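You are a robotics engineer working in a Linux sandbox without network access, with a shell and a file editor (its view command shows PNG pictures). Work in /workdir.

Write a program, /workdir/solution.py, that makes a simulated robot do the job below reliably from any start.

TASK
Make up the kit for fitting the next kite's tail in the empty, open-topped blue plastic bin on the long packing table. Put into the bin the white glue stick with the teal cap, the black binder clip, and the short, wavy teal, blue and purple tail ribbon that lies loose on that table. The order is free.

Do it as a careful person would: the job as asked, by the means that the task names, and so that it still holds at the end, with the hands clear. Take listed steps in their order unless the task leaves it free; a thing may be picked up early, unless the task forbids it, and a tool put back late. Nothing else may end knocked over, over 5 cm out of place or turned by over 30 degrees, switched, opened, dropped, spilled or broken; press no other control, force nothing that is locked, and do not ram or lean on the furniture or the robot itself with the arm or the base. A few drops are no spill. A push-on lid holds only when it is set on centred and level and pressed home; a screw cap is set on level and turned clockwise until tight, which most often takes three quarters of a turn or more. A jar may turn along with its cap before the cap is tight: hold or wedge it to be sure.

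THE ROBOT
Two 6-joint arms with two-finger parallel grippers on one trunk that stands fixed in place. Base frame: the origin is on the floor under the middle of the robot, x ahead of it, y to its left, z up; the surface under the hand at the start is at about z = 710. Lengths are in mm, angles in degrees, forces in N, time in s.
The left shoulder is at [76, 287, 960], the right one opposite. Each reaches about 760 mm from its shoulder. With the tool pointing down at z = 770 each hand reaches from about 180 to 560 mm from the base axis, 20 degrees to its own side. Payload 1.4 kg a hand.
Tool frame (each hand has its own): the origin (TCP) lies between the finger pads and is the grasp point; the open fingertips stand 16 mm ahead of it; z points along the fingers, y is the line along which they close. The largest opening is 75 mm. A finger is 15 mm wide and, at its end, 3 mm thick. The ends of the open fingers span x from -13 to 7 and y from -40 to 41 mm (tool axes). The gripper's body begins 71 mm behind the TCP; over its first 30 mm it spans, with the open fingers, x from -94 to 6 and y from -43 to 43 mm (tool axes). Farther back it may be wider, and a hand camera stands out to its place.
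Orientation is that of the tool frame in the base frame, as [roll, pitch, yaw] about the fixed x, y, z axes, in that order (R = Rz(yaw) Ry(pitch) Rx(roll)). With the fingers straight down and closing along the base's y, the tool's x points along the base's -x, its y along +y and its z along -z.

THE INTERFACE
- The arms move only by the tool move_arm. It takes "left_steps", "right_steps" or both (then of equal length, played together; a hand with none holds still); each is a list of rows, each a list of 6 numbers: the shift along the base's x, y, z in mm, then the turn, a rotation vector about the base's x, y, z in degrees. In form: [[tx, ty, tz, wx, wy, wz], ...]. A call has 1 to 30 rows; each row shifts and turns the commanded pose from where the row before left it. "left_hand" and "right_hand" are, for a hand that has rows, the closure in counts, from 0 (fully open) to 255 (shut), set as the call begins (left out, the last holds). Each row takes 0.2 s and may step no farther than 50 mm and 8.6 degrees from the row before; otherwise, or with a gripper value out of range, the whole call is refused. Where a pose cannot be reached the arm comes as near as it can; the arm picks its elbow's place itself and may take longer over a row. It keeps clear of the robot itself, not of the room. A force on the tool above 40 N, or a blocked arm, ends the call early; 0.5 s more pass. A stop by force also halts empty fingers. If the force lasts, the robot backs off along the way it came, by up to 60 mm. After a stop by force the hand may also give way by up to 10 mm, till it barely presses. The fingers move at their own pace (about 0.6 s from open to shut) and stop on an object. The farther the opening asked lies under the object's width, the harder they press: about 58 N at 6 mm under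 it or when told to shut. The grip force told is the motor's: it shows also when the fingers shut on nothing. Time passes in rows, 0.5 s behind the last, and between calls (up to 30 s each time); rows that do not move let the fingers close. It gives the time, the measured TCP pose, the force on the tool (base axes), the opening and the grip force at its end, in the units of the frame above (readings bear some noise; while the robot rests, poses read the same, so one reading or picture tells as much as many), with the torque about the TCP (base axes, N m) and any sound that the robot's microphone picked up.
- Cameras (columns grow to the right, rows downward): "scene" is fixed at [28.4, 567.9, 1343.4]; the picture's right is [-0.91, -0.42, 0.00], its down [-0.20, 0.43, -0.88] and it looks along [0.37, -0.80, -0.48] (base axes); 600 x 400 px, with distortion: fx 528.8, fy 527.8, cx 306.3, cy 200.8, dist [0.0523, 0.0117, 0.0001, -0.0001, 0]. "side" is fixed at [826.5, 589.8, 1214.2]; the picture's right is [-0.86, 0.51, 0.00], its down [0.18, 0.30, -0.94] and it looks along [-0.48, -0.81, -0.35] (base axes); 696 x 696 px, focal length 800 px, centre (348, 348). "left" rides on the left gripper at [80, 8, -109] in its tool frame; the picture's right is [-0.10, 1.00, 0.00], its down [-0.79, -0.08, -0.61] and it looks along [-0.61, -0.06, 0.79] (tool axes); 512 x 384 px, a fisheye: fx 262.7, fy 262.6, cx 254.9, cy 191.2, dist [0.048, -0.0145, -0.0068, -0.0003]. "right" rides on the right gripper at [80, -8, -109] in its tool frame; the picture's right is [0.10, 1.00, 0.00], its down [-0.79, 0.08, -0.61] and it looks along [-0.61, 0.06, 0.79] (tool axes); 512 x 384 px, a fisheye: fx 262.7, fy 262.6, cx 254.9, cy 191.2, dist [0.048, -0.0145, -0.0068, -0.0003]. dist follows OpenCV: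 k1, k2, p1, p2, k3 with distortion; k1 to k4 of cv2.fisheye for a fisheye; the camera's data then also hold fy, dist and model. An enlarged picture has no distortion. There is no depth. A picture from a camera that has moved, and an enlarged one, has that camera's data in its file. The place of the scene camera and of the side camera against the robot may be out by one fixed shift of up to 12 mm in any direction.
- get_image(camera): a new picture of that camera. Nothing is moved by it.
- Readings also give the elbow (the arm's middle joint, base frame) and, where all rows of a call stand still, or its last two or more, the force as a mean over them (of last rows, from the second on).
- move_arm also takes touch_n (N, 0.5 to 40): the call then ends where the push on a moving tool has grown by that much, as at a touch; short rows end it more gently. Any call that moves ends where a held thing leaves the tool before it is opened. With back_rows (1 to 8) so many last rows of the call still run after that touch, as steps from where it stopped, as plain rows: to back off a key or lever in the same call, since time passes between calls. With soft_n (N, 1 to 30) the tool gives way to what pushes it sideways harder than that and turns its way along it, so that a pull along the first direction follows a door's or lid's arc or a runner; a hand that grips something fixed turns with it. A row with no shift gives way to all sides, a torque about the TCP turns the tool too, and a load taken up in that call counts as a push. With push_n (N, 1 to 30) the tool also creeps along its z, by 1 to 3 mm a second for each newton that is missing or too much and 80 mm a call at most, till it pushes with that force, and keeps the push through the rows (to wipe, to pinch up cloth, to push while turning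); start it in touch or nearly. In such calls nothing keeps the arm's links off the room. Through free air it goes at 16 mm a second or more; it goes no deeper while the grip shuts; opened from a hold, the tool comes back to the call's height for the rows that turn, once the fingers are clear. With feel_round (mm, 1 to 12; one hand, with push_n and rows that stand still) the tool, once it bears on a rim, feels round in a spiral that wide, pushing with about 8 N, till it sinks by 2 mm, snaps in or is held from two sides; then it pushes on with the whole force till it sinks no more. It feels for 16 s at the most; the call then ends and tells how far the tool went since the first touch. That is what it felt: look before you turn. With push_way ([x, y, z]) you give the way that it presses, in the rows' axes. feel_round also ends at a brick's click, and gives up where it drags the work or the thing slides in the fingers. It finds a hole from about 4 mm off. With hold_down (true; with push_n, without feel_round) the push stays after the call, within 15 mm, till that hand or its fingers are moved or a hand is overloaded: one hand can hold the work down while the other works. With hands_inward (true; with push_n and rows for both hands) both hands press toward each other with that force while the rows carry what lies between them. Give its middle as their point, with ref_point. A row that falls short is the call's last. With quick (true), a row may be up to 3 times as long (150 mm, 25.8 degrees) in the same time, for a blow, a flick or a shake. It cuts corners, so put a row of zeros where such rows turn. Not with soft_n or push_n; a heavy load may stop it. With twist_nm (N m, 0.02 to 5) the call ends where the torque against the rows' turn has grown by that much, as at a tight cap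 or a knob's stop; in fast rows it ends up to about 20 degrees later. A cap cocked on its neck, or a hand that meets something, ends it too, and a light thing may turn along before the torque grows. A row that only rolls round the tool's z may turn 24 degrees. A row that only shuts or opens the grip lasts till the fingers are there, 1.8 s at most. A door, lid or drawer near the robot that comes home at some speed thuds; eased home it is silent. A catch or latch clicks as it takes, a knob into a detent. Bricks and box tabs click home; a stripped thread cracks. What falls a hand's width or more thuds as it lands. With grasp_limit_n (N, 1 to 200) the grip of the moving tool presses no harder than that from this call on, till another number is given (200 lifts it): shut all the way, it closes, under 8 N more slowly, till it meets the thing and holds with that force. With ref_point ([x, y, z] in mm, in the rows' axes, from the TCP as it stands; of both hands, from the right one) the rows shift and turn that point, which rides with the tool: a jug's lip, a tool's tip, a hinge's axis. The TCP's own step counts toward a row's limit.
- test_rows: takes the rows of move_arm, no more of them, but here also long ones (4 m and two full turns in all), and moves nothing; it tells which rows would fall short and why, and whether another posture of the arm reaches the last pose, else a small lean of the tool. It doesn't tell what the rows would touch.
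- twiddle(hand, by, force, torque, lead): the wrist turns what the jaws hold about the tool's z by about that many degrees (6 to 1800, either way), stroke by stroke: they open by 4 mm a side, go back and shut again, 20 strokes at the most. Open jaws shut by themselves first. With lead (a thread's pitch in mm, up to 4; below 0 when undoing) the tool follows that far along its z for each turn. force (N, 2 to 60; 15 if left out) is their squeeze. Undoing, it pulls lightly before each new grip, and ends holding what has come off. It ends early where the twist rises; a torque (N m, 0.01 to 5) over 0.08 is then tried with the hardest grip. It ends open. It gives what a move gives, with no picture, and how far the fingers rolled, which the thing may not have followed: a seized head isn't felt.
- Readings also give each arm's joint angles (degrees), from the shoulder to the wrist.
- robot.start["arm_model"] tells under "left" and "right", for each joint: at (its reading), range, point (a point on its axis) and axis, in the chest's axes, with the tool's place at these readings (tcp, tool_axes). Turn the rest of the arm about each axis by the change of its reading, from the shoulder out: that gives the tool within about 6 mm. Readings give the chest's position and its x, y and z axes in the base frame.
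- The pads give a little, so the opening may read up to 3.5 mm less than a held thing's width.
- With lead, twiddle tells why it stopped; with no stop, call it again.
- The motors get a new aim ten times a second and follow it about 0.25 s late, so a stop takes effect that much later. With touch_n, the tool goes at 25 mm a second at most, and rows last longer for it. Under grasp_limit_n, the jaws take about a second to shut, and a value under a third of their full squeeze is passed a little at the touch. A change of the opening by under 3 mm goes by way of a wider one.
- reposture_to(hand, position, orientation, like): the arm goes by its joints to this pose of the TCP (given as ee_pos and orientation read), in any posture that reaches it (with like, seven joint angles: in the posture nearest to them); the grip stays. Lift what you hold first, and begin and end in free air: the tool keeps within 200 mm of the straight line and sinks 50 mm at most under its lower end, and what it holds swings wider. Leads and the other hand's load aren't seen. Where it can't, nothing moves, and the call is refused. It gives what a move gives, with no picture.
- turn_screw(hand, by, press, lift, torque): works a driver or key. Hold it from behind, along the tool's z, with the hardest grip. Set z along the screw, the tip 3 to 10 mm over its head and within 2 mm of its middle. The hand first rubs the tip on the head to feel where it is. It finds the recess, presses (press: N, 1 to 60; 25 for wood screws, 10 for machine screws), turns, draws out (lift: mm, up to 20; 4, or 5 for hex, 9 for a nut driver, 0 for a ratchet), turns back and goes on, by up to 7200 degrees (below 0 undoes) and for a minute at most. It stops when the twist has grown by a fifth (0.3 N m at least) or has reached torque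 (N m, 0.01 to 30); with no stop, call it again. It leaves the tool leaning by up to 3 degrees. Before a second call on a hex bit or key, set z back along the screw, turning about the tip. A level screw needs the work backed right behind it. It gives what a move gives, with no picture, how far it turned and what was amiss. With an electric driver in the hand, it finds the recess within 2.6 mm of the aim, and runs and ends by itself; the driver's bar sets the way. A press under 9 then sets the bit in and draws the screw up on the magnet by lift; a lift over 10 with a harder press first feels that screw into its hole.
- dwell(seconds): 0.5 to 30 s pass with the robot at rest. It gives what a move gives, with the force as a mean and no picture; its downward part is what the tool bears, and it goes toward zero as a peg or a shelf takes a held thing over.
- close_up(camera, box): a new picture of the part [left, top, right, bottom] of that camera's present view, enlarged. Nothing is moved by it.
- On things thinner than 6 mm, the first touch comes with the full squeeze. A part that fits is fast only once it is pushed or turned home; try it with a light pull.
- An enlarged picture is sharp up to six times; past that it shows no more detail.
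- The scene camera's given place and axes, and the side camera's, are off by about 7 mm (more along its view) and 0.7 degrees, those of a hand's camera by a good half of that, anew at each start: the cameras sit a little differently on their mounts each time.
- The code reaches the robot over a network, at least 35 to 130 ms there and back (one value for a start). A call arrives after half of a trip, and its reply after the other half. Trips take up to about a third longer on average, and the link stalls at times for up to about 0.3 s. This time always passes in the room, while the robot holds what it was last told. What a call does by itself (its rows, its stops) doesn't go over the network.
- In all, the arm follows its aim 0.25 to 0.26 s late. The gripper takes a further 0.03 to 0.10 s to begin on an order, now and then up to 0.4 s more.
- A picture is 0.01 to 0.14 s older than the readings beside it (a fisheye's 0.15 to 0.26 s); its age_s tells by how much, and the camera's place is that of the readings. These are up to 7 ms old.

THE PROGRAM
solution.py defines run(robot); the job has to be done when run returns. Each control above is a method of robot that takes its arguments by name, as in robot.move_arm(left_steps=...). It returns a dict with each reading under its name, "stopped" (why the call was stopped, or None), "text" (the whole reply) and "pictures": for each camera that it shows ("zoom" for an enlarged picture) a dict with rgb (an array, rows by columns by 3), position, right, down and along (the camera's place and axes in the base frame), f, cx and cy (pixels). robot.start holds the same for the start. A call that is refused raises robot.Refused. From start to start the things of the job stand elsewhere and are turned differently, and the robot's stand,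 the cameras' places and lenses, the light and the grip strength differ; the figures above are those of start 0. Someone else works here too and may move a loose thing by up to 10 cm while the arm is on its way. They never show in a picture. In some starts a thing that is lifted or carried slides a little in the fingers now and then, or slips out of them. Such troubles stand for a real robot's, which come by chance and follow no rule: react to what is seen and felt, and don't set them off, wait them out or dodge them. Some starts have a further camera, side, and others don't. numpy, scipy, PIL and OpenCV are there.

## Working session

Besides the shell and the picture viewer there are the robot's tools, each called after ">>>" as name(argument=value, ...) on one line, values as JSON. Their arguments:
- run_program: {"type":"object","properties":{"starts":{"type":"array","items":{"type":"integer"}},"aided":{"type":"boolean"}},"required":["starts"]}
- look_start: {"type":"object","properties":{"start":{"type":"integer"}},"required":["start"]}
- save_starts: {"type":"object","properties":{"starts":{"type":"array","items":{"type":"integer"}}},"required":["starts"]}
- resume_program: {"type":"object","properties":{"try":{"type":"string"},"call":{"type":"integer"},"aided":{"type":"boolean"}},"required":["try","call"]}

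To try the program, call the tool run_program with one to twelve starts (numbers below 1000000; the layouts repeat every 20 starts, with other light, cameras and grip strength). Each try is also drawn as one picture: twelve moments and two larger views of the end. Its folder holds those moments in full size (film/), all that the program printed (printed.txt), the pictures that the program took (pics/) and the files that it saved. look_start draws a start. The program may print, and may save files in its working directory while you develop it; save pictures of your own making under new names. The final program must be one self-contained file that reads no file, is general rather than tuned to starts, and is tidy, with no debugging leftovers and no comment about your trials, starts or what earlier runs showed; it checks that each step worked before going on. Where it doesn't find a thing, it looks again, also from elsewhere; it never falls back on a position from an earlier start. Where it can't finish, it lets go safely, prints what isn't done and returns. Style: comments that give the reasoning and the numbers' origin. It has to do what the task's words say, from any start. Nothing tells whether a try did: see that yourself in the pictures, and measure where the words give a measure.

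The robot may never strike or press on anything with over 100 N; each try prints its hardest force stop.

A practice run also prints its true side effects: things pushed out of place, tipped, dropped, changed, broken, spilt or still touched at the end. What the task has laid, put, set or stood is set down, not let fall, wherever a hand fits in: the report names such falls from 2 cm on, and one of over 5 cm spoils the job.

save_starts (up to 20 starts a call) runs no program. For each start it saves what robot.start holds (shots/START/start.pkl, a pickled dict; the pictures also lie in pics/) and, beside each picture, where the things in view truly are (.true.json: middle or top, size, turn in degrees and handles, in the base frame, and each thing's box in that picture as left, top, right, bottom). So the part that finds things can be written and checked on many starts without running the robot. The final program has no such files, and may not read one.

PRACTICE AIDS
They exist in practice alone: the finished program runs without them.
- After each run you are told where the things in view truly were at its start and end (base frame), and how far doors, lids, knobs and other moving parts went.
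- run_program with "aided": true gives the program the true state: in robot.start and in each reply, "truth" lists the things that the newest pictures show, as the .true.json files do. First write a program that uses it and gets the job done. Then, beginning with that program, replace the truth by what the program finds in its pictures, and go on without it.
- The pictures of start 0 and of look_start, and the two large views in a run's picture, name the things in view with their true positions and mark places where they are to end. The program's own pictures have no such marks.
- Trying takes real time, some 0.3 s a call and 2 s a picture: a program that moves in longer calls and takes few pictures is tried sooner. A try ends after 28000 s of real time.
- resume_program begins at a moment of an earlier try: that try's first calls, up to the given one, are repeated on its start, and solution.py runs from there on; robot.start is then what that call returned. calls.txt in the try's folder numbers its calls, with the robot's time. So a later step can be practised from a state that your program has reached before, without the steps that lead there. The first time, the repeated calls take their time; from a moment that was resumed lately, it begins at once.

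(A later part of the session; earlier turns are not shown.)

```bash
cd /workdir; cat src/p3* src/p4*
```

```text
# --------------------------------------------------------------- calibration

# Expected sizes of Arm.errors. The task gives 2 to 6 degrees and some mm at the
# hand, and for its camera about 4 mm, more along the view, and 0.4 degrees.
ERROR_SIZES = np.array([2, 2, 2, 3, 3, 3, 3, 3, 3, 2, 2, 6, 0.3, 0.3, 0.3])
# What one posture may differ from that by sag and play: mm, then degrees.
PLAY = np.array([1.0, 1.0, 1.0, 0.25, 0.25, 0.25])
# The corner of a fingertip that stands out farthest in the hand's camera:
# tool x, distance outside the pad, tool z.
TIP_CORNER = (5.3, 2.0, 16.0)


def fingertips(views):
    """Pixels of the two open fingertips. The fingers are the only thing that
    stays grey while the colourful table passes behind them."""
    stack = np.array([view.rgb for view in views], np.float32)
    colour = np.percentile(stack.max(-1) - stack.min(-1), 80, axis=0)
    view, tips = views[0], []
    offset, axes = view.arm.camera_on_tool()
    for side in (-1, 1):
        corner = np.array(TIP_CORNER) * [1, side, 1] + [0, side * view.gap / 2, 0]
        u, v = view.pixels((corner - offset) @ axes).astype(int)
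        left, top = u - 35, v - 30
        window = cv2.resize(colour[top:v + 50, left:u + 35], None, fx=4, fy=4,
                            interpolation=cv2.INTER_LINEAR)
        grey, ground = np.percentile(window, 10), np.median(window[:160])
        finger = (window < grey + 0.35 * (ground - grey)).astype(np.uint8)
        finger = cv2.morphologyEx(finger, cv2.MORPH_OPEN, disc(5))
        _, labels = cv2.connectedComponents(finger)
        rows, columns = np.nonzero(labels == np.bincount(labels[-1], finger[-1]).argmax())
        end = rows < rows.min() + 8
        found = (np.array([columns[end].mean(), rows.min()]) + 0.5) / 4 - 0.5
        tips.append((corner, found + [left, top]))
    return tips


def table_features(view):
    """SIFT features of the picture laid flat on the table, where all views look alike."""
    step = 1.25
    grid = level_grid((170, 850), (-450, 500), TABLE, step)
    grey = cv2.cvtColor(view.rgb, cv2.COLOR_RGB2GRAY)
    flat, usable = cv2.split(view.sample(cv2.merge([grey, free_of_hand(view, 16)]), grid))
    usable[norm(grid - view.position) > 700] = 0
    # The low threshold takes in the wood's faint grain.
    sift = cv2.SIFT_create(nfeatures=1800, contrastThreshold=0.008, edgeThreshold=15)
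    keys, marks = sift.detectAndCompute(flat, usable)
    if len(keys) < 20:
        return None
    places = grid[0, 0] + step * np.array([(key.pt[1], key.pt[0], 0) for key in keys])
    return places, unit(places - view.position) @ view.axes, np.sqrt(marks / marks.sum(1)[:, None])


def matched_rays(views):
    """For every feature seen twice: the two views' numbers and their local rays."""
    features = [table_features(view) for view in views]
    matches = []
    for i, j in combinations([k for k, f in enumerate(features) if f], 2):
        (places_i, rays_i, marks_i), (places_j, rays_j, marks_j) = features[i], features[j]
        cost = 2 - 2 * marks_i @ marks_j.T
        # Two uncalibrated views disagree by up to 90 mm on the table.
        for axis in (0, 1):
            cost[np.abs(np.subtract.outer(places_i[:, axis], places_j[:, axis])) > 90] = 4
        best = cost.argmin(1)
        first, second = np.partition(cost, 1, axis=1)[:, :2].T
        mutual = cost.argmin(0)[best] == np.arange(len(best))
        good = np.nonzero(mutual & (first < 0.6 * second) & (first < 0.3))[0]
        if len(good) < 12:
            continue
        _, inliers = cv2.findHomography(places_i[good, :2], places_j[best[good], :2],
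                                        cv2.RANSAC, 3.0)
        if inliers is not None and inliers.sum() >= 10:
            good = good[inliers[:, 0] > 0]
            matches.append((np.full(len(good), i), np.full(len(good), j),
                            rays_i[good], rays_j[best[good]]))
    return [np.concatenate(column) for column in zip(*matches)]


def calibrate(arms, views):
    """Fit both arms' errors so that the views agree with each other, with the
    table's height and with the fingertips. Returns the median miss in pixels
    and the number of matches of each hand."""
    own = {hand: [k for k, view in enumerate(views) if view.hand == hand] for hand in HANDS}
    tips = {hand: fingertips([views[k] for k in own[hand]]) for hand in HANDS}
    matches = matched_rays(views)
    if not matches:
        return np.inf, dict.fromkeys(HANDS, 0)
    first, second, rays_1, rays_2 = matches
    q = np.array([view.q for view in views])
    focal = views[0].focal[0]
    sizes = np.concatenate([ERROR_SIZES, ERROR_SIZES, np.tile(PLAY, len(views))])

    def misses(x):
        """Pixels by which rays fail to meet, and to meet on the table; the
        height at which they meet; pixels by which the fingertips are off."""
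        places, axes, at_tips = np.zeros((len(views), 3)), np.zeros((len(views), 3, 3)), []
        for hand, errors in zip(HANDS, x[:30].reshape(2, 15)):
            places[own[hand]], axes[own[hand]] = arms[hand].camera_pose(q[own[hand]], errors)
            offset, mount = arms[hand].camera_on_tool(errors)
            at_tips += [views[own[hand][0]].pixels((corner - offset) @ mount) - seen
                        for corner, seen in tips[hand]]
        play = x[30:].reshape(-1, 6)
        places, axes = places + play[:, :3], turn(play[:, 3:]) @ axes
        a, b = apply(axes[first], rays_1), apply(axes[second], rays_2)
        base = places[second] - places[first]
        normal = unit(np.cross(base, a))
        across = np.cross(normal, b)
        spot = a * ((TABLE - places[first, 2]) / a[:, 2])[:, None] - base
        reach = (base * across).sum(1) / ((a * across).sum(1) + 1e-9)
        return ((normal * b).sum(1) * focal, (unit(spot) * across).sum(1) * focal,
                places[first, 2] + reach * a[:, 2], np.concatenate(at_tips))

    def residuals(x):
        apart, off_table, _, at_tips = misses(x)
        return np.concatenate([apart, off_table, at_tips, x / sizes])

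    x = np.concatenate([arms[hand].errors for hand in HANDS] + [np.zeros(6 * len(views))])
    # The table's height counts only once the rays meet, and only for features
    # near it: the rolled kites lie 20 to 40 mm higher and would tilt the fit.
    for scale, band in ((20, 0), (8, 0), (3, 0), (1, 0), (1, 12), (1, 8), (0.7, 5), (0.5, 5)):
        apart, off_table, heights, at_tips = misses(x)
        on_table = np.abs(heights - TABLE) < band
        weights = np.concatenate([
            0.5 / np.hypot(1, apart / scale),
            0.5 / np.hypot(1, off_table / (scale + band / 4)) * on_table,
            1.0 / np.hypot(1, at_tips / (3 * scale)), np.ones(len(x))])
        now = residuals(x)
        slopes = np.array([residuals(x + 1e-3 * e) - now for e in np.eye(len(x))]).T / 1e-3
        x = x - np.linalg.lstsq(slopes * weights[:, None], now * weights, rcond=None)[0]
    for hand, errors in zip(HANDS, x[:30].reshape(2, 15)):
        arms[hand].errors = errors
    for view in views:
        view.place()
    counts = {hand: int(np.isin([first, second], own[hand]).any(0).sum()) for hand in HANDS}
    return np.median(np.abs(misses(x)[0])), counts


# ------------------------------------------------------------------- colours

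WOOD = np.array([152.0, 110.0, 67.0])   # the table's colour in a balanced picture


def ramp(value, low, high):
    return np.clip((value - low) / (high - low), 0, 1)


def band(hue, low, high):
    return ramp(hue, low - 5, low + 5) * ramp(hue, high + 5, high - 5)


def hsv(rgb):
    return cv2.split(cv2.cvtColor(np.float32(rgb) / 255, cv2.COLOR_RGB2HSV))


def wood_colour(views):
    """The table's colour as this camera sees it, which tells its colour cast."""
    pixels = np.vstack([view.rgb[::3, ::3] for view in views])
    hue, saturation, value = hsv(pixels)
    return np.median(pixels[(hue > 20) & (hue < 50) & (saturation > 0.35) & (saturation < 0.8)
                            & (value > 0.2) & (value < 0.95)], axis=0)


def classify(view, wood):
    """Give the view a map, 0 to 1, of each colour that matters. Hue and
    saturation hold in sun and shade alike. In balanced pictures they measure:
    wood 30 and 0.55, bin 218 to 250 and over 0.25, cap 165 to 187 and 0.3 to 0.6,
    ribbon 170 to 335 and over 0.55, clip and stick's body under 0.3."""
    view.balanced = np.float32(view.rgb * (WOOD / wood))
    hue, saturation, value = hsv(view.balanced + 2)
    view.free = np.float32(free_of_hand(view, 3))
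    wooden = band(hue, 21, 42) * ramp(saturation, 0.28, 0.42)
    lit = np.median(value[wooden > 0.5]) if wooden.sum() > 3000 else WOOD[0] / 255
    warm = np.maximum(band(hue, 5, 60), ramp(saturation, 0.3, 0.18))
    grey = warm * ramp(saturation, 0.44, 0.3)
    # Blur tints the rim of a dark thing with the wood round it.
    dull = warm * ramp(saturation, 0.5, 0.36)
    view.maps = {
        'wood': wooden,
        'grey': grey,
        'black': dull * ramp(value / lit, 0.85, 0.6),
        'white': grey * ramp(value / lit, 0.3, 0.5),
        'teal': band(hue, 145, 196) * ramp(saturation, 0.14, 0.26) * ramp(saturation, 0.78, 0.66),
        'blue': band(hue, 214, 265) * ramp(saturation, 0.12, 0.24),
        'ribbon': band(hue, 158, 342) * ramp(saturation, 0.3, 0.45),
        'colour': (1 - band(hue, 18, 50)) * ramp(saturation, 0.25, 0.4)}


def mosaic(views, images, grid, hiding=()):
    """The views' images averaged at the grid's points, and how many views see
    each point. What the things in hiding cover is left out."""
    total = count = 0
    for view, image in zip(views, images):
        free = view.free.copy()
        for thing in hiding:
            box, masks = draw(view, thing.parts())
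            free[box] *= cv2.dilate(np.max(masks, axis=0), disc(3)) == 0
        seen = view.sample(np.dstack([np.atleast_3d(image) * free[..., None], free]), grid)
        total, count = total + seen[..., :-1], count + seen[..., -1]
    return np.squeeze(total / np.maximum(count, 0.3)[..., None]), count


def colour_mosaic(views, name, grid, hiding=()):
    return mosaic(views, [view.maps[name] for view in views], grid, hiding)


def peaks(score, grid, count, apart):
    """The grid's points with the highest scores, each well apart from the others."""
    score = score.copy()
    for _ in range(count):
        best = np.unravel_index(score.argmax(), score.shape)
        if score[best] <= 0:
            return
        yield grid[best]
        score[norm(grid - grid[best]) < apart] = 0


# -------------------------------------------------------------------- shapes

def draw(view, parts):
    """The window of the picture that the parts fall in, and each part's mask in
    it. A part is a list of solids, given as points, and of flat faces."""
    outlines = [[(view.project(points), solid) for points, solid in part] for part in parts]
    every = np.vstack([pixels for part in outlines for pixels, _ in part])
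    size = view.rgb.shape[1::-1]
    low = np.clip(every.min(0) - 6, 0, np.subtract(size, 2)).astype(int)
    high = np.clip(every.max(0) + 7, low + 2, size).astype(int)
    masks = []
    for part in outlines:
        mask = np.zeros((high - low)[::-1], np.uint8)
        for pixels, solid in part:
            corners = ((pixels - low) * 16).astype(np.int32)
            cv2.fillPoly(mask, [cv2.convexHull(corners) if solid else corners], 255,
                         cv2.LINE_AA, shift=4)
        masks.append(mask.astype(np.float32) / 255)
    return (slice(low[1], high[1]), slice(low[0], high[0])), masks


class Shape:
    """A rigid thing at a place p with axes R, that can be laid over pictures."""

    PARTS = ()   # in its own axes, each part hiding those after it

    def __init__(self, p, R):
        self.p, self.R = np.array(p, float), R

    def placed(self, points):
        return points @ self.R.T + self.p

    def parts(self):
        return [[(self.placed(points), solid) for points, solid in part] for part in self.PARTS]

    def moved(self, x, y, yaw=0.0):
        return type(self)(self.p + (x, y, 0), about(2, yaw) @ self.R)

    def evidence(self, view):
        """For each part a map from -1 (not its colour) to 1 (its colour)."""
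        raise NotImplementedError

    def overlay(self, view):
        """For each part: the evidence under it, and how many of its pixels are in sight."""
        if type(self) not in view.evidence:
            view.evidence[type(self)] = [image * view.free for image in self.evidence(view)]
        box, masks = draw(view, self.parts())
        sums, open_to_sight = [], 1
        for mask, image in zip(masks, view.evidence[type(self)]):
            mask, open_to_sight = mask * open_to_sight, open_to_sight * (1 - mask)
            sums.append(((mask * image[box]).sum(), (mask * view.free[box]).sum()))
        return np.array(sums, float)

    def support(self, views):
        return sum(self.overlay(view)[:, 0].sum() for view in views)

    def match(self, views):
        """For each part, from -1 to 1, how well the views bear it out; 0 if unseen."""
        sums = sum(self.overlay(view) for view in views)
        return sums[:, 0] / (sums[:, 1] + 30)

    def fitted(self, views, strides, move=None, precision=0.04):
        """The shape shifted to where the views support it best, by four strides
        at most in each argument of move, so that it can't slide off to a look-alike."""
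        move, strides = move or self.moved, np.array(strides, float)
        start = np.vstack([np.zeros(len(strides)), np.eye(len(strides))]) - 0.2
        best = minimize(lambda x: -move(*x * strides).support(views), start[0],
                        method='Nelder-Mead', bounds=[(-4, 4)] * len(strides),
                        options={'initial_simplex': start, 'xatol': precision, 'fatol': np.inf})
        return move(*best.x * strides)


def bin_faces():
    """The bin's floor and walls: 232 by 145 at the rim, a little less at the
    foot, 125 high, and cut down to 69 between two cheeks at its +x end."""
    def at(x, y, z):
        return x * (112 + z * 4 / 125), y * (69.5 + z * 3 / 125), z
    faces = [[at(-1, -1, 0), at(1, -1, 0), at(1, 1, 0), at(-1, 1, 0)],
             [at(-1, -1, 0), at(-1, 1, 0), at(-1, 1, 125), at(-1, -1, 125)],
             [at(1, -1, 0), at(1, 1, 0), at(1, 1, 125), at(1, 0.87, 125), at(1, 0.87, 69),
              at(1, -0.87, 69), at(1, -0.87, 125), at(1, -1, 125)]]
    faces += [[at(-1, y, 0), at(1, y, 0), at(1, y, 125), at(-1, y, 125)] for y in (-1, 1)]
    # The fisheye bends long edges, so they are drawn in pieces.
    return [(outline(face, 40), False) for face in faces]


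class Bin(Shape):
    PARTS = (bin_faces(),)
    HEIGHT, FLOOR = 125.0, 5.0

    def evidence(self, view):
        # A wall seen edge-on mirrors the table and turns dark grey, and the label is white.
        maps = view.maps
        likeness = np.maximum(np.maximum(maps['blue'], 0.85 * maps['black']), 0.4 * maps['grey'])
        return [2 * likeness - 1]

    def local(self, points):
        return (points - np.float32(self.p)) @ np.float32(self.R)

    def holds(self, point):
        return bool((np.abs(self.local(point)[:2]) < (112, 70)).all())

    def open_to(self, camera, rays):
        """Which of these rays from a camera above pass in through the rim. A
        ledge narrows it at the back."""
        reach = (TABLE + self.HEIGHT - camera[..., 2]) / np.minimum(rays[..., 2], -1e-3)
        x, y, _ = np.moveaxis(self.local(camera + rays * reach[..., None]), -1, 0)
        return (x > -100) & (x < 110) & (np.abs(y) < 65)

    def distance(self, points):
        """Distance of points from the walls, which are some 5 mm thick with their ribs."""
        x, y, z = np.moveaxis(self.local(points), -1, 0)
        y = np.abs(y)
        above, across = np.maximum(z - self.HEIGHT, 0) ** 2, np.maximum(y - 73, 0) ** 2
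        sides = np.maximum(np.abs(x) - 117, 0) ** 2 + np.maximum(np.abs(y - 70.5) - 2.5, 0) ** 2
        back = np.maximum(np.abs(x + 113) - 3, 0) ** 2 + across
        ledge = (np.maximum(np.abs(x + 110) - 6, 0) ** 2 + across
                 + np.maximum(np.abs(z - 109) - 9, 0) ** 2)
        front = np.maximum(np.abs(x - 113.5) - 3.5, 0) ** 2
        low = front + across + np.maximum(z - 70, 0) ** 2
        cheeks = front + np.maximum(np.abs(y - 67.5) - 5.5, 0) ** 2
        tall = np.minimum(np.minimum(sides, back), cheeks) + above
        return np.sqrt(np.minimum(np.minimum(tall, ledge), low))


class Stick(Shape):
    """25 across and 97 long about its middle, with the domed cap toward its +z."""
    NAME = 'glue stick'
    RADIUS, HALF = 12.3, 48.5
    PARTS = ([(np.vstack([ring(11.5, 11), ring(11.5, 43), ring(8, 47.5)]), True)],
             [(np.vstack([ring(10.5, -47.5), ring(11, 11)]), True)])
    POINTS = np.vstack([ring(12.3, z, 8) for z in np.linspace(-48.5, 47, 7)])

    @property
    def upright(self):
        return self.R[2, 2] > 0.9

    def evidence(self, view):
        # The body has teal print on it.
        maps = view.maps
        return [2 * maps['teal'] - 1, 2 * np.maximum(maps['white'], 0.5 * maps['teal']) - 1]

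    def distance(self, points):
        local = (points - self.p) @ self.R
        return np.hypot(np.maximum(norm(local[..., :2]) - self.RADIUS, 0),
                        np.maximum(np.abs(local[..., 2]) - self.HALF, 0))


class Clip(Shape):
    """A wedge 32 wide along its y, lying on one side, with wire handles that
    reach out along +x from its thin edge. Its place is the middle of the wedge."""
    NAME = 'binder clip'
    REST = 7.0
    WEDGE = np.array([(x, y, z) for x, z in ((-8, -7), (11, -7), (11, -3), (-4, 8))
                      for y in (-16, 16)], float)
    # Drawing adds a pixel all round, which matters on so small a thing.
    PARTS = ([(0.92 * WEDGE, True)],)
    POINTS = np.vstack([WEDGE, [(x, y, -3) for x in (22, 32, 42) for y in (-7, 7)]])

    def evidence(self, view):
        # It is black, but glare can turn a face white.
        return [2 * np.maximum(view.maps['black'], 0.75 * view.maps['grey']) - 1]

    def wires(self, views):
        """How much duller the ground is under the handles than beside them."""
        grid = self.placed(level_grid((17, 42), (-22, 22.1), -2, 1.0))
        warmth = [view.balanced[..., 0] - view.balanced[..., 2] for view in views]
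        across = np.median(mosaic(views, warmth, grid)[0], axis=0)
        return min(across[:9].mean(), across[-9:].mean()) - across[14:-14].mean()

    def distance(self, points):
        local = np.abs((points - self.p) @ self.R - (17, 0, 1))
        return norm(np.maximum(local - (26, 16, 9), 0))


class Patch:
    """Something of no fixed shape: a mask on a level grid, and the height of its top."""

    def __init__(self, mask, grid, top):
        self.mask, self.grid, self.top = mask, grid, top
        self.step = grid[1, 0, 0] - grid[0, 0, 0]
        self.field = self.step * cv2.distanceTransform(np.uint8(~mask), cv2.DIST_L2, 5)

    def distance(self, points):
        cells = np.rint((points[..., :2] - self.grid[0, 0, :2]) / self.step).astype(int)
        inside = np.clip(cells, 0, np.subtract(self.mask.shape, 1))
        aside = self.field[inside[..., 0], inside[..., 1]] + self.step * norm(cells - inside)
        return np.hypot(aside, np.maximum(points[..., 2] - self.top, 0))


class Ribbon(Patch):
    """20 wide and some 220 long. Its hue runs from teal to magenta, so it tells
    the place along it; the blue middle arches about 10 off the table."""
    NAME = 'ribbon'
    LEVEL, MIDDLE_HUE = 4.0, 220.0

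    def __init__(self, mask, grid, hue):
        super().__init__(mask, grid, grid[0, 0, 2] + 8)
        self.cells, self.hues = grid[mask], hue[mask]
        self.p = self.cells.mean(0)

    def crossing(self, point):
        """The middle of the band next to this point, the band's direction there,
        and how plainly it runs that way (0 to 1)."""
        for _ in range(3):
            near = self.cells[norm(self.cells[:, :2] - point[:2]) < 22]
            if len(near) < 12:
                return point, 0.0, 0.0
            spreads, ways = np.linalg.eigh(np.cov(near[:, :2].T))
            across = np.append(ways[:, 0], 0)
            point = point + across * ((near.mean(0) - point) @ across)
        return point, bearing(ways[:, 1]), 1 - spreads[0] / spreads[1]


# ------------------------------------------------------------ finding things

# The part of the table that either hand can reach.
SEARCH = (190, 800), (-380, 380)


def around(point, radius):
    return (point[0] - radius, point[0] + radius), (point[1] - radius, point[1] + radius)


def find_bin(views):
    grid = level_grid(*SEARCH, TABLE + 40, 5.0)
    blue, count = colour_mosaic(views, 'blue', grid)
    solid = np.float32((blue > 0.7) & (count > min(1.5, len(views) - 0.5)))
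    for x, y, _ in peaks(cv2.GaussianBlur(solid, (0, 0), 10), grid, 1, 0):
        guesses = [Bin((x, y, TABLE), about(2, yaw)).fitted(views, (25, 25, 15), precision=0.2)
                   for yaw in range(0, 360, 45)]
        best = max(guesses, key=lambda guess: guess.support(views))
        # The ends differ only by the cut-down wall, so both get a closer fit.
        ends = [best.moved(0, 0, yaw).fitted(views, (20, 8, 4), precision=0.1) for yaw in (0, 180)]
        best = max(ends, key=lambda guess: guess.support(views)).fitted(views, (3, 3, 1.5))
        if best.match(views)[0] > 0.65:
            return best
    return None


def find_stick(views, region=SEARCH, floor=TABLE):
    """The stick, standing or lying, from where its cap shows in all the views."""
    guesses = []
    for height in (85.0, Stick.RADIUS):
        grid = level_grid(*region, floor + height, 3.0)
        teal, count = colour_mosaic(views, 'teal', grid)
        score = cv2.GaussianBlur(teal * np.minimum(count, 2.5), (0, 0), 2) - 0.4
        for x, y, _ in peaks(score, grid, 3, 25):
            if height > Stick.RADIUS:
                standing = Stick((x, y, floor + Stick.HALF), np.eye(3))
                guesses.append(standing.fitted(views, (4, 4)))
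            else:
                # The middle of the cap is 29 from the middle of the stick.
                lying = [Stick((x, y, floor + height) - 29 * heading(yaw),
                               about(2, yaw) @ about(1, 90)) for yaw in range(0, 360, 15)]
                lying = max(lying, key=lambda guess: guess.support(views))
                guesses.append(lying.fitted(views, (4, 4, 6)))
    # Both the cap and the white body must be there: the ribbon's end is teal too.
    scores = [(guess.match(views) - (0.4, 0.55)).min() for guess in guesses]
    return guesses[int(np.argmax(scores))] if guesses and max(scores) > 0 else None


def find_clip(views, hiding, region=SEARCH):
    """The clip: a small black patch with colour round most of it, which the floor
    beyond the table's edge and the gap between the tables are not."""
    grid = level_grid(*region, TABLE + Clip.REST, 2.0)
    images = [np.dstack([view.maps['black'], view.maps['wood'], view.maps['colour']])
              for view in views]
    colours, count = mosaic(views, images, grid, hiding)
    black, wood, colour = cv2.split(colours)
    seen = np.float32(count > 0.5)
    inner, outer = np.float32(disc(4)), np.float32(disc(16)) - np.pad(disc(12), 4)
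    core = cv2.filter2D(black * np.minimum(count / min(2, len(views)), 1), -1, inner / inner.sum())
    # The kites' prints have dark patches too, so other colours count for little.
    ground = (cv2.filter2D((wood + 0.15 * colour) * seen, -1, outer)
              / np.maximum(cv2.filter2D(seen, -1, outer), outer.sum() / 2))
    score = core * ground
    for place in peaks(score - 0.6, grid, 1, 0):
        return fit_clip(views, place)
    return None


def fit_clip(views, place):
    guesses = [Clip(place, about(2, yaw)) for yaw in range(0, 180, 15)]
    best = max(guesses, key=lambda guess: guess.support(views))
    ends = [best.moved(0, 0, yaw).fitted(views, (2, 2, 10)) for yaw in (0, 180)]
    return max(ends, key=lambda end: end.wires(views))


def ribbon_pieces(views, hiding, region):
    """The patches that have the ribbon's colours in most views. Pieces that only
    a glint or a finger parts count as one."""
    grid = level_grid(*region, TABLE + Ribbon.LEVEL, 2.0)
    images = [np.dstack([view.balanced * view.maps['ribbon'][..., None], view.maps['ribbon']])
              for view in views]
    colours, count = mosaic(views, images, grid, hiding)
    mask = (colours[..., 3] > 0.5) & (count > 0.5)
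    hue = hsv(colours[..., :3])[0]
    number, labels = cv2.connectedComponents(cv2.dilate(np.uint8(mask), disc(4)))
    pieces = [mask & (labels == label) for label in range(1, number)]
    return [Ribbon(piece, grid, hue) for piece in pieces if piece.sum() > 60]


def find_ribbon(views, hiding):
    """The short piece that has teal, blue and purple. The long tail and the
    kites have such colours too, but are far larger."""
    best, most = None, 10
    for piece in ribbon_pieces(views, hiding, SEARCH):
        shares = np.histogram(piece.hues, (158, 203, 250, 342))[0]
        if np.ptp(piece.cells, axis=0).max() < 260 and shares.sum() < 2000 and shares.min() > most:
            best, most = piece, shares.min()
    return best


def find_clutter(views, known, ribbon):
    """Whatever else has colour on the table, taken to be as tall as the rolled kites."""
    grid = level_grid(*SEARCH, TABLE + 10, 3.0)
    colour, count = colour_mosaic(views, 'colour', grid, known)
    mask = (colour > 0.6) & (count > 1.5)
    if ribbon:
        mask &= ribbon.distance(grid) > 12
    mask = cv2.morphologyEx(np.uint8(mask), cv2.MORPH_OPEN, disc(3))
    return Patch(mask > 0, grid, TABLE + 42)



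def find_bare_table(views, hiding):
    """Spots with plain wood for 30 all round: off the edge, the gap and the kites."""
    grid = level_grid((230, 520), (-300, 300), TABLE, 5.0)
    wood, count = colour_mosaic(views, 'wood', grid, hiding)
    bare = cv2.erode(np.uint8((wood > 0.6) & (count > 1.5)), disc(6))
    return grid[::4, ::4][bare[::4, ::4] > 0]
```

```bash
cd /workdir; cat src/p5*; cat src/p6*
```

```text
# ------------------------------------------------------------------ planning

SAFE = TABLE + Bin.HEIGHT + 25   # nothing on the table, nor the robot's beam, is this high
AMPLE = 20.0                     # more clearance than this is no better
TIGHT = 5.0                      # less than this is within the errors of sight and motion
HANGS = 60.0                     # how far the held ribbon may hang below the fingertips
RISE = 12.0                      # height of one step of a path
RANDOM = np.random.default_rng(0)


class Beam:
    """The beam that the arms stand on, as their own cameras show it."""

    @staticmethod
    def distance(points):
        return norm(np.maximum(np.abs(points - (50, 0, 810)) - (125, 470, 38), 0))


def to_world(points, p, R):
    return np.float32(points) @ np.float32(np.swapaxes(R, -1, -2)) + np.float32(p)[..., None, :]


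def clearance(obstacles, points, p, R):
    """The least distance from the obstacles of these tool points, for each pose."""
    world = to_world(points, p, R)
    # The fingers may come down to the table; the rest of the hand may not.
    least = (world[..., points[:, 2] < -45, 2] - TABLE).min(-1)
    for obstacle in obstacles:
        least = np.minimum(least, obstacle.distance(world).min(-1))
    return least


def lowest(points, R):
    """The height of the lowest of these tool points over the TCP."""
    return (R[..., 2, :] @ points.T).min(-1)


def room(clear):
    """Worth of a clearance: the first millimetres count threefold."""
    return np.minimum(clear, AMPLE) - 2 * np.maximum(10 - clear, 0)


def ease(margin):
    """Worth, in mm of clearance, of having degrees to spare in the joints."""
    return 0.5 * np.minimum(margin, 8) - 10 * np.maximum(1 - margin, 0)


class Path:
    """Tool poses from a place among the things up to free air, and their least clearance."""

    def __init__(self, arm, obstacles, points, p, R, straight=0.0, top=SAFE):
        """Climb step by step, swerving and leaning to keep clear and within
        reach; but straight up for the first stretch, between the open fingers."""
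        self.arm, self.obstacles, self.points, self.straight = arm, obstacles, points, straight
        self.poses = [(p, R)]
        self.clear = float(clearance(obstacles, points, p, R))
        foot, last = p[2], np.zeros(6)
        while p[2] + lowest(points, R) < top and len(self.poses) < 30:
            steps = np.vstack([np.zeros(6), last, RANDOM.uniform(-1, 1, (120, 6))])
            steps *= RANDOM.uniform(0.3, 1, (len(steps), 1)) if len(self.poses) % 2 else 1
            if p[2] - foot < straight:
                steps = steps[:1]
            places = p + steps[:, :3] * (7, 7, 0) + RISE * UP
            axes = turn(steps[:, 3:] * 3.5) @ R
            margin = arm.joints_for(places, axes)[1]
            clear = clearance(obstacles, points, places, axes)
            # A look one step further up steers round what overhangs the hand.
            ahead = clearance(obstacles, points, places + RISE * UP, axes)
            worth = (np.minimum(clear, AMPLE) + 0.5 * np.minimum(ahead, AMPLE) + ease(margin)
                     - 0.5 * norm(steps))
            best = worth.argmax()
            p, R, last = places[best], axes[best], steps[best]
            self.poses.append((p, R))
            self.clear = min(self.clear, clear[best] if margin[best] > 0 else -1)

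    def smoothed(self):
        """The poses with the jitter taken out where it gains no room: each time a
        joint turns back, its friction throws the tool off by millimetres."""
        q = self.arm.joints_for(*map(np.array, zip(*self.poses)))[0]
        wanted = np.minimum(clearance(self.obstacles, self.points, *self.arm.true_pose(q)),
                            min(self.clear + 3, AMPLE))
        free = np.arange(len(q)) > self.straight / RISE
        for _ in range(25):
            tried = np.vstack([q[:1], (q[:-2] + 2 * q[1:-1] + q[2:]) / 4, q[-1:]])
            clear = clearance(self.obstacles, self.points, *self.arm.true_pose(tried))
            q = np.where((free & (clear > wanted - 1))[:, None], tried, q)
        return list(zip(*self.arm.true_pose(q)))


class Grip:
    """A way to take a thing: the hand, its pose, its opening, the way up from
    there, and the way down to where the thing is to go."""

    def __init__(self, hand, p, R, gap, worth, clear):
        self.hand, self.p, self.R, self.gap = hand, p, R, gap
        self.worth, self.clear = worth, clear
        self.way_up = self.way_down = None


def grip_choices(thing):
    """The point between the pads that is to meet the thing, the openings to come
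    with, and rows of (x, y, yaw, dislike) that say where to close and along what."""
    if isinstance(thing, Ribbon):
        # The fingertips go down on either side of the band, best where it arches.
        rows = []
        for hue in (195, 205, 213, 220, 228, 240, 260, 290):
            cells = thing.cells[np.abs(thing.hues - hue) < 4 + 0.1 * max(hue - 225, 0)]
            if len(cells) > 5:
                point, way, plain = thing.crossing(np.median(cells, axis=0))
                dislike = 2.5 * np.log1p(abs(hue - Ribbon.MIDDLE_HUE) / 6) + max(6 - 10 * plain, 0)
                rows += [(*point[:2], way + flip + skew, dislike + 0.15 * abs(skew) + 0.004 * skew ** 2)
                         for flip in (0, 180) for skew in (-60, -35, -15, 0, 15, 35, 60, 90)]
        return (0, 0, TIP), (44,), rows
    if isinstance(thing, Clip):
        # Its ends are its only parallel faces. Taken askew, it is held by two corners.
        return (-1, 0, 11), (56, 47), [
            (*thing.p[:2], bearing(thing.R[:, 0]) + flip + skew, 0.04 * skew ** 2)
            for flip in (0, 180) for skew in (-30, -20, -12, -6, 0, 6, 12, 20, 30)]
    if thing.upright:
        return (-2, 0, 4), (62, 48), [(*thing.p[:2], yaw, 0) for yaw in range(-180, 180, 10)]
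    axis = thing.R[:, 2]
    return (-3, 0, 6), (50, 38), [
        (*(thing.p + along * axis)[:2], bearing(axis) + flip + skew, 0.1 * abs(along) + 0.02 * skew ** 2)
        for flip in (0, 180) for along in (-25, 0, 25) for skew in (-20, -10, 0, 10, 20)]


def grips(arm, hand, thing, obstacles):
    """This hand's best grips of the thing: one for each pitch and side, best first."""
    contact, gaps, rows = grip_choices(thing)
    standing = isinstance(thing, Stick) and thing.upright
    # Beyond these pitches the camera, or the fingers' root, would meet the table.
    pitches = (0, 10, 20, 28, 35, 42, 50) if standing else (-28, -20, -10, 0, 10, 20, 30, 38, 45)
    rolls = (0,) if standing or isinstance(thing, Ribbon) else (-8, 0, 8)
    found = {}
    for gap, pitch, roll in product(gaps, pitches, rolls if rows else ()):
        x, y, yaw, dislike = np.array(rows).T
        R, points = attitude(yaw, pitch, roll), hand_points(hand, gap)
        p = np.stack([x, y, 0 * x], -1) - R @ contact
        dislike = dislike + 0.2 * (gaps[0] - gap) + 0.5 * abs(roll)
        if standing:
            # By the cap, 20 under its top: deep enough to slide a little.
            p[:, 2] += thing.p[2] + Stick.HALF - 20
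        else:
            # The tips graze the table for the ribbon and just clear it otherwise.
            p[:, 2] = (TABLE + (0 if isinstance(thing, Ribbon) else 2)
                       - lowest(points[points[:, 2] > 0], R))
            dislike += 0.08 * abs(pitch - 5) + 0.5 * max(pitch - 25, 0)
        margin = arm.joints_for(p, R)[1]
        clear = np.min([clearance(obstacles, points, p + rise * UP, R) for rise in (0, 20, 40)], 0)
        worth = room(clear) + ease(margin) - dislike
        for k in np.nonzero((margin > 1) & (clear > TIGHT))[0]:
            kind = pitch, standing or np.cos(np.radians(yaw[k] - yaw[0])) > 0
            if kind not in found or worth[k] > found[kind].worth:
                found[kind] = Grip(hand, p[k], R[k], gap, worth[k], clear[k])
    return sorted(found.values(), key=lambda grip: -grip.worth)


class Load:
    """What a hand holds: its kind, its place and axes in the tool's axes, and
    the opening that lets it go."""

    def __init__(self, thing, p, R):
        self.kind = type(thing)
        self.top = SAFE + (HANGS if self.kind is Ribbon else 0)
        if self.kind is Ribbon:
            self.p, self.R, self.points = np.array([0, 0, TIP]), np.eye(3), np.zeros((0, 3))
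            # It hangs from the tips and lies on the floor before they reach it.
            self.standing, self.rest, self.release = False, 8.0, 20.0
        else:
            self.p, self.R = (thing.p - p) @ R, R.T @ thing.R
            self.points = (thing.placed(thing.POINTS) - p) @ R
            self.standing = self.kind is Stick and thing.upright
            self.rest = (Clip.REST if self.kind is Clip else
                         Stick.HALF if self.standing else Stick.RADIUS)
            self.release = 46.0 if self.kind is Clip else 42.0 if self.standing else 36.0

    def level(self, yaw):
        """Tool axes in which a standing load is upright, and turned by this yaw."""
        return about(2, yaw) @ Rotation.align_vectors([UP], [self.R[:, 2]])[0].as_matrix()


def plan_release(arm, hand, load, bin_, obstacles, contents):
    """The way out of the bin from the best pose for letting go, and its worth.
    contents are the places of what already lies there."""
    points = np.vstack([hand_points(hand, load.release), load.points])
    floor = TABLE + Bin.FLOOR

    def poses(x):
        """Tool poses of rows (x, y in the bin, yaw, pitch, roll, height over the floor)."""
        R = load.level(x[:, 2]) if load.standing else attitude(*x[:, 2:5].T)
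        p = bin_.placed(x[:, :3] * (1, 1, 0)) - R @ load.p
        p[:, 2] = floor - lowest(points, R) + (0 if load.standing else x[:, 5])
        return p, R

    def judge(x, points):
        p, R = poses(x)
        middle, margin = p + R @ load.p, arm.joints_for(p, R)[1]
        # A fall counts from 20 on, so 12 is the most to plan for without need.
        fall = np.maximum(middle[:, 2] - floor - load.rest, 0)
        worth = ease(margin) - 0.3 * fall - 0.7 * np.maximum(fall - 12, 0)
        for place in contents:
            near = np.maximum(55 - norm(middle[:, :2] - place[:2]), 0)
            worth -= (0.4 if load.kind is Stick else 0.03) * near
        if load.kind is not Stick:
            # Keep the end nearer the robot free: the stick can't be stood at the other.
            worth += 0.06 * np.minimum(middle[:, 0] - bin_.p[0], 20)
        if load.kind is Ribbon:
            # Its ends reach 110 from the grip and must not lie over a wall, least
            # of all the low one.
            worth -= (0.3 * np.maximum(x[:, 0] - 25, 0) + 0.1 * np.maximum(-x[:, 0] - 30, 0)
                      + 0.06 * np.abs(x[:, 1]))
        return p, R, worth + room(clearance(obstacles, points, p, R))

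    # Sift poses within reach, which are few if the bin stands far off, and then
    # improve the best of them by ever smaller changes.
    low, high = np.array([-95, -55, -180, -30, -42, 0]), np.array([95, 55, 180, 55, 42, 35])
    x, wanted = np.zeros((0, 6)), 1000 if load.standing else 6000
    for _ in range(8):
        if len(x) < wanted:
            drawn = RANDOM.uniform(low, high, (3 * wanted, 6))
            x = np.vstack([x, drawn[arm.joints_for(*poses(drawn))[1] > 0]])[:wanted]
    if len(x) < 40:
        return None, -np.inf
    x = x[np.argsort(-judge(x, points[::2])[2])[:200]]
    worth = judge(x, points)[2]
    beyond = np.eye(6)[2] * 90
    for keep, spread in zip((40, 30, 20, 12, 12, 8, 8), (0.08, 0.06, 0.05, 0.04, 0.03, 0.02, 0.01)):
        x = x[np.argsort(-worth)[:keep]]
        tries = RANDOM.normal(0, spread, (keep, 30, 6)) * np.minimum(high - low, 120)
        tries[:, 0] = 0
        tries = np.clip(x[:, None] + tries, low - beyond, high + beyond)
        worths = judge(tries.reshape(-1, 6), points)[2].reshape(keep, -1)
        x, worth = tries[np.arange(keep), worths.argmax(1)], worths.max(1)

    best, most = None, -np.inf
    for p, R, worth in sorted(zip(*judge(x, points)), key=lambda pose: -pose[2]):
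        if worth > most:
            path = Path(arm, obstacles, points, p, R, 30 if load.standing else 0, load.top)
            worth += room(path.clear) - room(clearance(obstacles, points, p, R))
            if path.clear > TIGHT and worth > most:
                best, most = path, worth
    return best, most


def plan_set_down(arm, hand, load, R, spots, obstacles):
    """The way up from the first of these spots of the table where the load can
    be set down, leaning as it did when it was taken with the tool axes R."""
    points = np.vstack([hand_points(hand, load.release), load.points])
    for spot, yaw in product(spots, (0, -30, 30, -60, 60)):
        axes = about(2, yaw) @ R
        p = spot - axes @ load.p
        p[2] = TABLE - lowest(points, axes)
        if arm.joints_for(p, axes)[1] > 4 and clearance(obstacles, points, p, axes) > 15:
            path = Path(arm, obstacles, points, p, axes, 30, load.top)
            if path.clear > 12:
                return path
    return None


def plan_move(arms, thing, obstacles, plan_way_down):
    """The grip from which the thing can best be both taken and set down, or None.
    plan_way_down gives, for a grip and its load, a path and that path's worth."""
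    best, most = None, -np.inf
    for hand, arm in arms.items():
        solved = 0
        for grip in grips(arm, hand, thing, obstacles)[:8]:
            # No way down is worth more than ample clearance with joints to spare.
            if solved >= 3 or grip.worth + AMPLE + 3 < most:
                break
            load = Load(thing, grip.p, grip.R)
            points = np.vstack([hand_points(hand, grip.gap), load.points])
            grip.way_up = Path(arm, obstacles, points, grip.p, grip.R, 36, load.top)
            if grip.way_up.clear < TIGHT:
                continue
            grip.way_down, worth = plan_way_down(grip, load)
            worth += grip.worth + room(grip.way_up.clear) - room(grip.clear)
            if worth > most:
                best, most = grip, worth
            # How the ribbon was taken makes no difference to laying it down.
            solved += 3 if load.kind is Ribbon else 0 if load.standing else 1
    return best


def plan_look_in(lens, bin_, spot):
    """A pose in free air from which this view's camera sees the most of the bin's
    floor, above all round this spot."""
    arm, offset, mount = lens.arm, *lens.arm.camera_on_tool()
    x = RANDOM.uniform((-240, -150, 10, -130, -20, -40), (20, 150, 90, 130, 25, 40), (12000, 6))
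    R = attitude(*x[:, 3:].T)
    p = bin_.p + x[:, :3]
    p[:, 2] = SAFE + x[:, 2] - lowest(hand_points(lens.hand, OPEN), R)
    within = arm.joints_for(p, R)[1] > 4
    p, R = p[within], R[within]
    camera = (p + R @ offset)[:, None]
    floor = bin_.placed(level_grid((-96, 97), (-56, 57), Bin.FLOOR, 16).reshape(-1, 3))
    rays = floor - camera
    pixels = lens.pixels(rays @ R @ mount).round().astype(int)
    free = np.pad(free_of_hand(lens, 8), 1)
    columns, rows = np.moveaxis(np.clip(pixels + 1, 0, np.subtract(free.shape[::-1], 1)), -1, 0)
    seen = free[rows, columns] * bin_.open_to(camera, rays)
    weights = 0.1 + np.exp(-(norm(floor[:, :2] - spot[:2]) / 40) ** 2)
    best = (seen @ weights / weights.sum() - 0.001 * norm(camera[:, 0] - spot)).argmax()
    return p[best], R[best]


# -------------------------------------------------------------------- motion

# Degrees by which friction holds each joint back, whichever way it moves.
LAG = np.array([0.15, 0.6, 0.35, 0.2, 0.25, 0.25])
# The most that the aim is corrected by, in mm and degrees. The arm gives about
# 0.5 N for each mm, so a blocked hand presses with less than 20 N.
TRIM = np.array([8.0, 8.0, 12.0, 1.5, 1.5, 1.5])
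REST = [[0.0] * 6] * 2   # still rows, in which the soft arm comes to rest


class Setback(Exception):
    """A step did not turn out as planned, so the table must be looked at anew."""


class Hand:
    """One arm with its gripper and camera, steered by where the tool truly is."""

    def __init__(self, robot, name):
        self.robot, self.name = robot, name
        self.arm, self.reply = Arm(robot.start, name), robot.start
        self.first_view = View(self.arm, name, robot.start['pictures'][name], robot.start)
        self.wood = None
        self.load = None
        self.trail = []   # the poses by which it has come down from free air
        self.aim_where_it_is()

    def aim_where_it_is(self):
        self.aim, self.goal = read_pose(self.reply, self.name), self.joints
        self.lead, self.trim = np.zeros(6), np.zeros(6)

    @property
    def joints(self):
        return self.arm.inverse(*read_pose(self.reply, self.name))[0]

    @property
    def pose(self):
        return self.arm.true_pose(self.joints)

    @property
    def gap(self):
        return self.reply[self.name + '_finger_gap']

    def look(self):
        picture = self.robot.get_image(camera=self.name)['pictures'][self.name]
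        view = View(self.arm, self.name, picture, self.reply)
        if self.wood is not None:
            classify(view, self.wood)
        return view

    def play(self, rows, **options):
        """Send rows, and tell whether all were run."""
        self.reply = self.robot.move_arm(**{self.name + '_steps': rows}, **options)
        astray = norm(read_pose(self.reply, self.name)[0] - self.aim[0]) > 45
        if self.reply['stopped'] or 'out of reach' in self.reply['text'] or astray:
            self.aim_where_it_is()
            if self.reply['stopped']:
                raise Setback(f"the {self.name} arm was stopped: {self.reply['stopped']}")
            return False
        return True

    def set_gap(self, gap):
        self.play(REST, **{self.name + '_hand': int(round(255 * (1 - gap / OPEN)))})

    def drive(self, course, stride):
        """Run through these joint readings. A joint that turns back is given its
        slack on top, and part of the last miss is made up for: all of it would
        set the arm hunting."""
        (p, R), (p_now, R_now) = self.arm.forward(self.goal), read_pose(self.reply, self.name)
        trim = np.clip(self.trim + 0.6 * np.append(p - p_now, turn_between(R_now, R)), -TRIM, TRIM)
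        aims = [self.goal + self.lead]
        for q in course:
            self.lead, self.goal = np.clip(self.lead + q - self.goal, -LAG, LAG), q
            pieces = int(2 * np.abs(q + self.lead - aims[-1]).max()) + 2
            aims += list(np.linspace(aims[-1], q + self.lead, pieces + 1)[1:])
        places, axes = self.arm.forward(np.array(aims[1:]))
        places, axes, self.trim = places + trim[:3], turn(trim[3:]) @ axes, trim
        # The half-degree pieces are joined into rows of one stride or 5 degrees.
        rows = []
        for k, pose in enumerate(zip(places, axes), 1):
            shift, swing = pose[0] - self.aim[0], turn_between(self.aim[1], pose[1])
            if norm(shift) > stride or norm(swing) > 5 or k == len(places):
                rows.append([*map(float, shift), *map(float, swing)])
                self.aim = pose
                if len(rows) == 28 or k == len(places):
                    if not self.play(rows + REST):
                        return
                    rows = []

    def step(self, p, R):
        self.drive([self.arm.joints_for(p, R)[0]], 8.0)

    def miss(self, p, R):
        # A degree moves the far parts of the hand by some 2 mm.
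        now = self.pose
        return max(norm(now[0] - p), 2 * norm(turn_between(now[1], R)))

    def settle(self, p, R, within, tries=3):
        """Correct the pose till it is within so many mm, and tell whether it is."""
        for _ in range(tries):
            if self.miss(p, R) > within:
                self.step(p, R)
        return self.miss(p, R) <= within

    def travel(self, p, R):
        """Go through free air by the joints, with the shoulder raised on the way
        as far as it takes to keep the hand and its load over everything."""
        points, top = hand_points(self.name, OPEN), SAFE + 20
        if self.load:
            points, top = np.vstack([points, self.load.points]), self.load.top
        part = np.linspace(0, 1, 41)[:, None]
        for _ in range(3):
            direct = self.goal + part * (self.arm.joints_for(p, R)[0] - self.goal)
            for hump in range(0, 33, 2):
                course = direct - hump * np.sin(np.pi * part) * np.eye(6)[1]
                places, axes = self.arm.true_pose(course)
                heights = places[:, 2] + lowest(points, axes)
                if heights.min() > min(heights[0], heights[-1], top) - 3:
                    break
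            self.drive(course[1:], 28.0)
            if self.miss(p, R) < 14:
                return
        raise Setback(f'the {self.name} arm fell short of its pose')

    def follow(self, p, R):
        """One step along a path. Friction explains a miss of 10 mm, but not one that lasts."""
        self.step(p, R)
        if not self.settle(p, R, 9):
            self.trim[:] = 0
            raise Setback(f'something holds the {self.name} hand back')

    def descend(self, poses):
        for pose in poses:
            self.trail.append(pose)
            self.follow(*pose)

    def land(self, p, R, press=0.0):
        """Sink to the foot of a path, and so much deeper, unless something bears
        the hand before."""
        for _ in range(3):
            self.step(p - press * UP, R)
            if self.pose[0][2] < p[2] - press + 1.5:
                break

    def ascend(self, steps=None):
        """Go back up the trail, all the way or by so many of its steps."""
        # What was added to the aim while landing would now hold the hand down.
        height, self.trim[2] = self.pose[0][2], max(self.trim[2], -2)
        self.trail[1:] = [pose for pose in self.trail[1:] if pose[0][2] > height + 4]
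        for pose in self.trail[::-1][:steps]:
            self.follow(*pose)
            self.trail.pop()

    def park(self):
        """Stand aside, high up and out of the other arm's way."""
        self.travel(np.array([260.0, 380.0 * SIDE[self.name], 1000.0]), DOWN)
```

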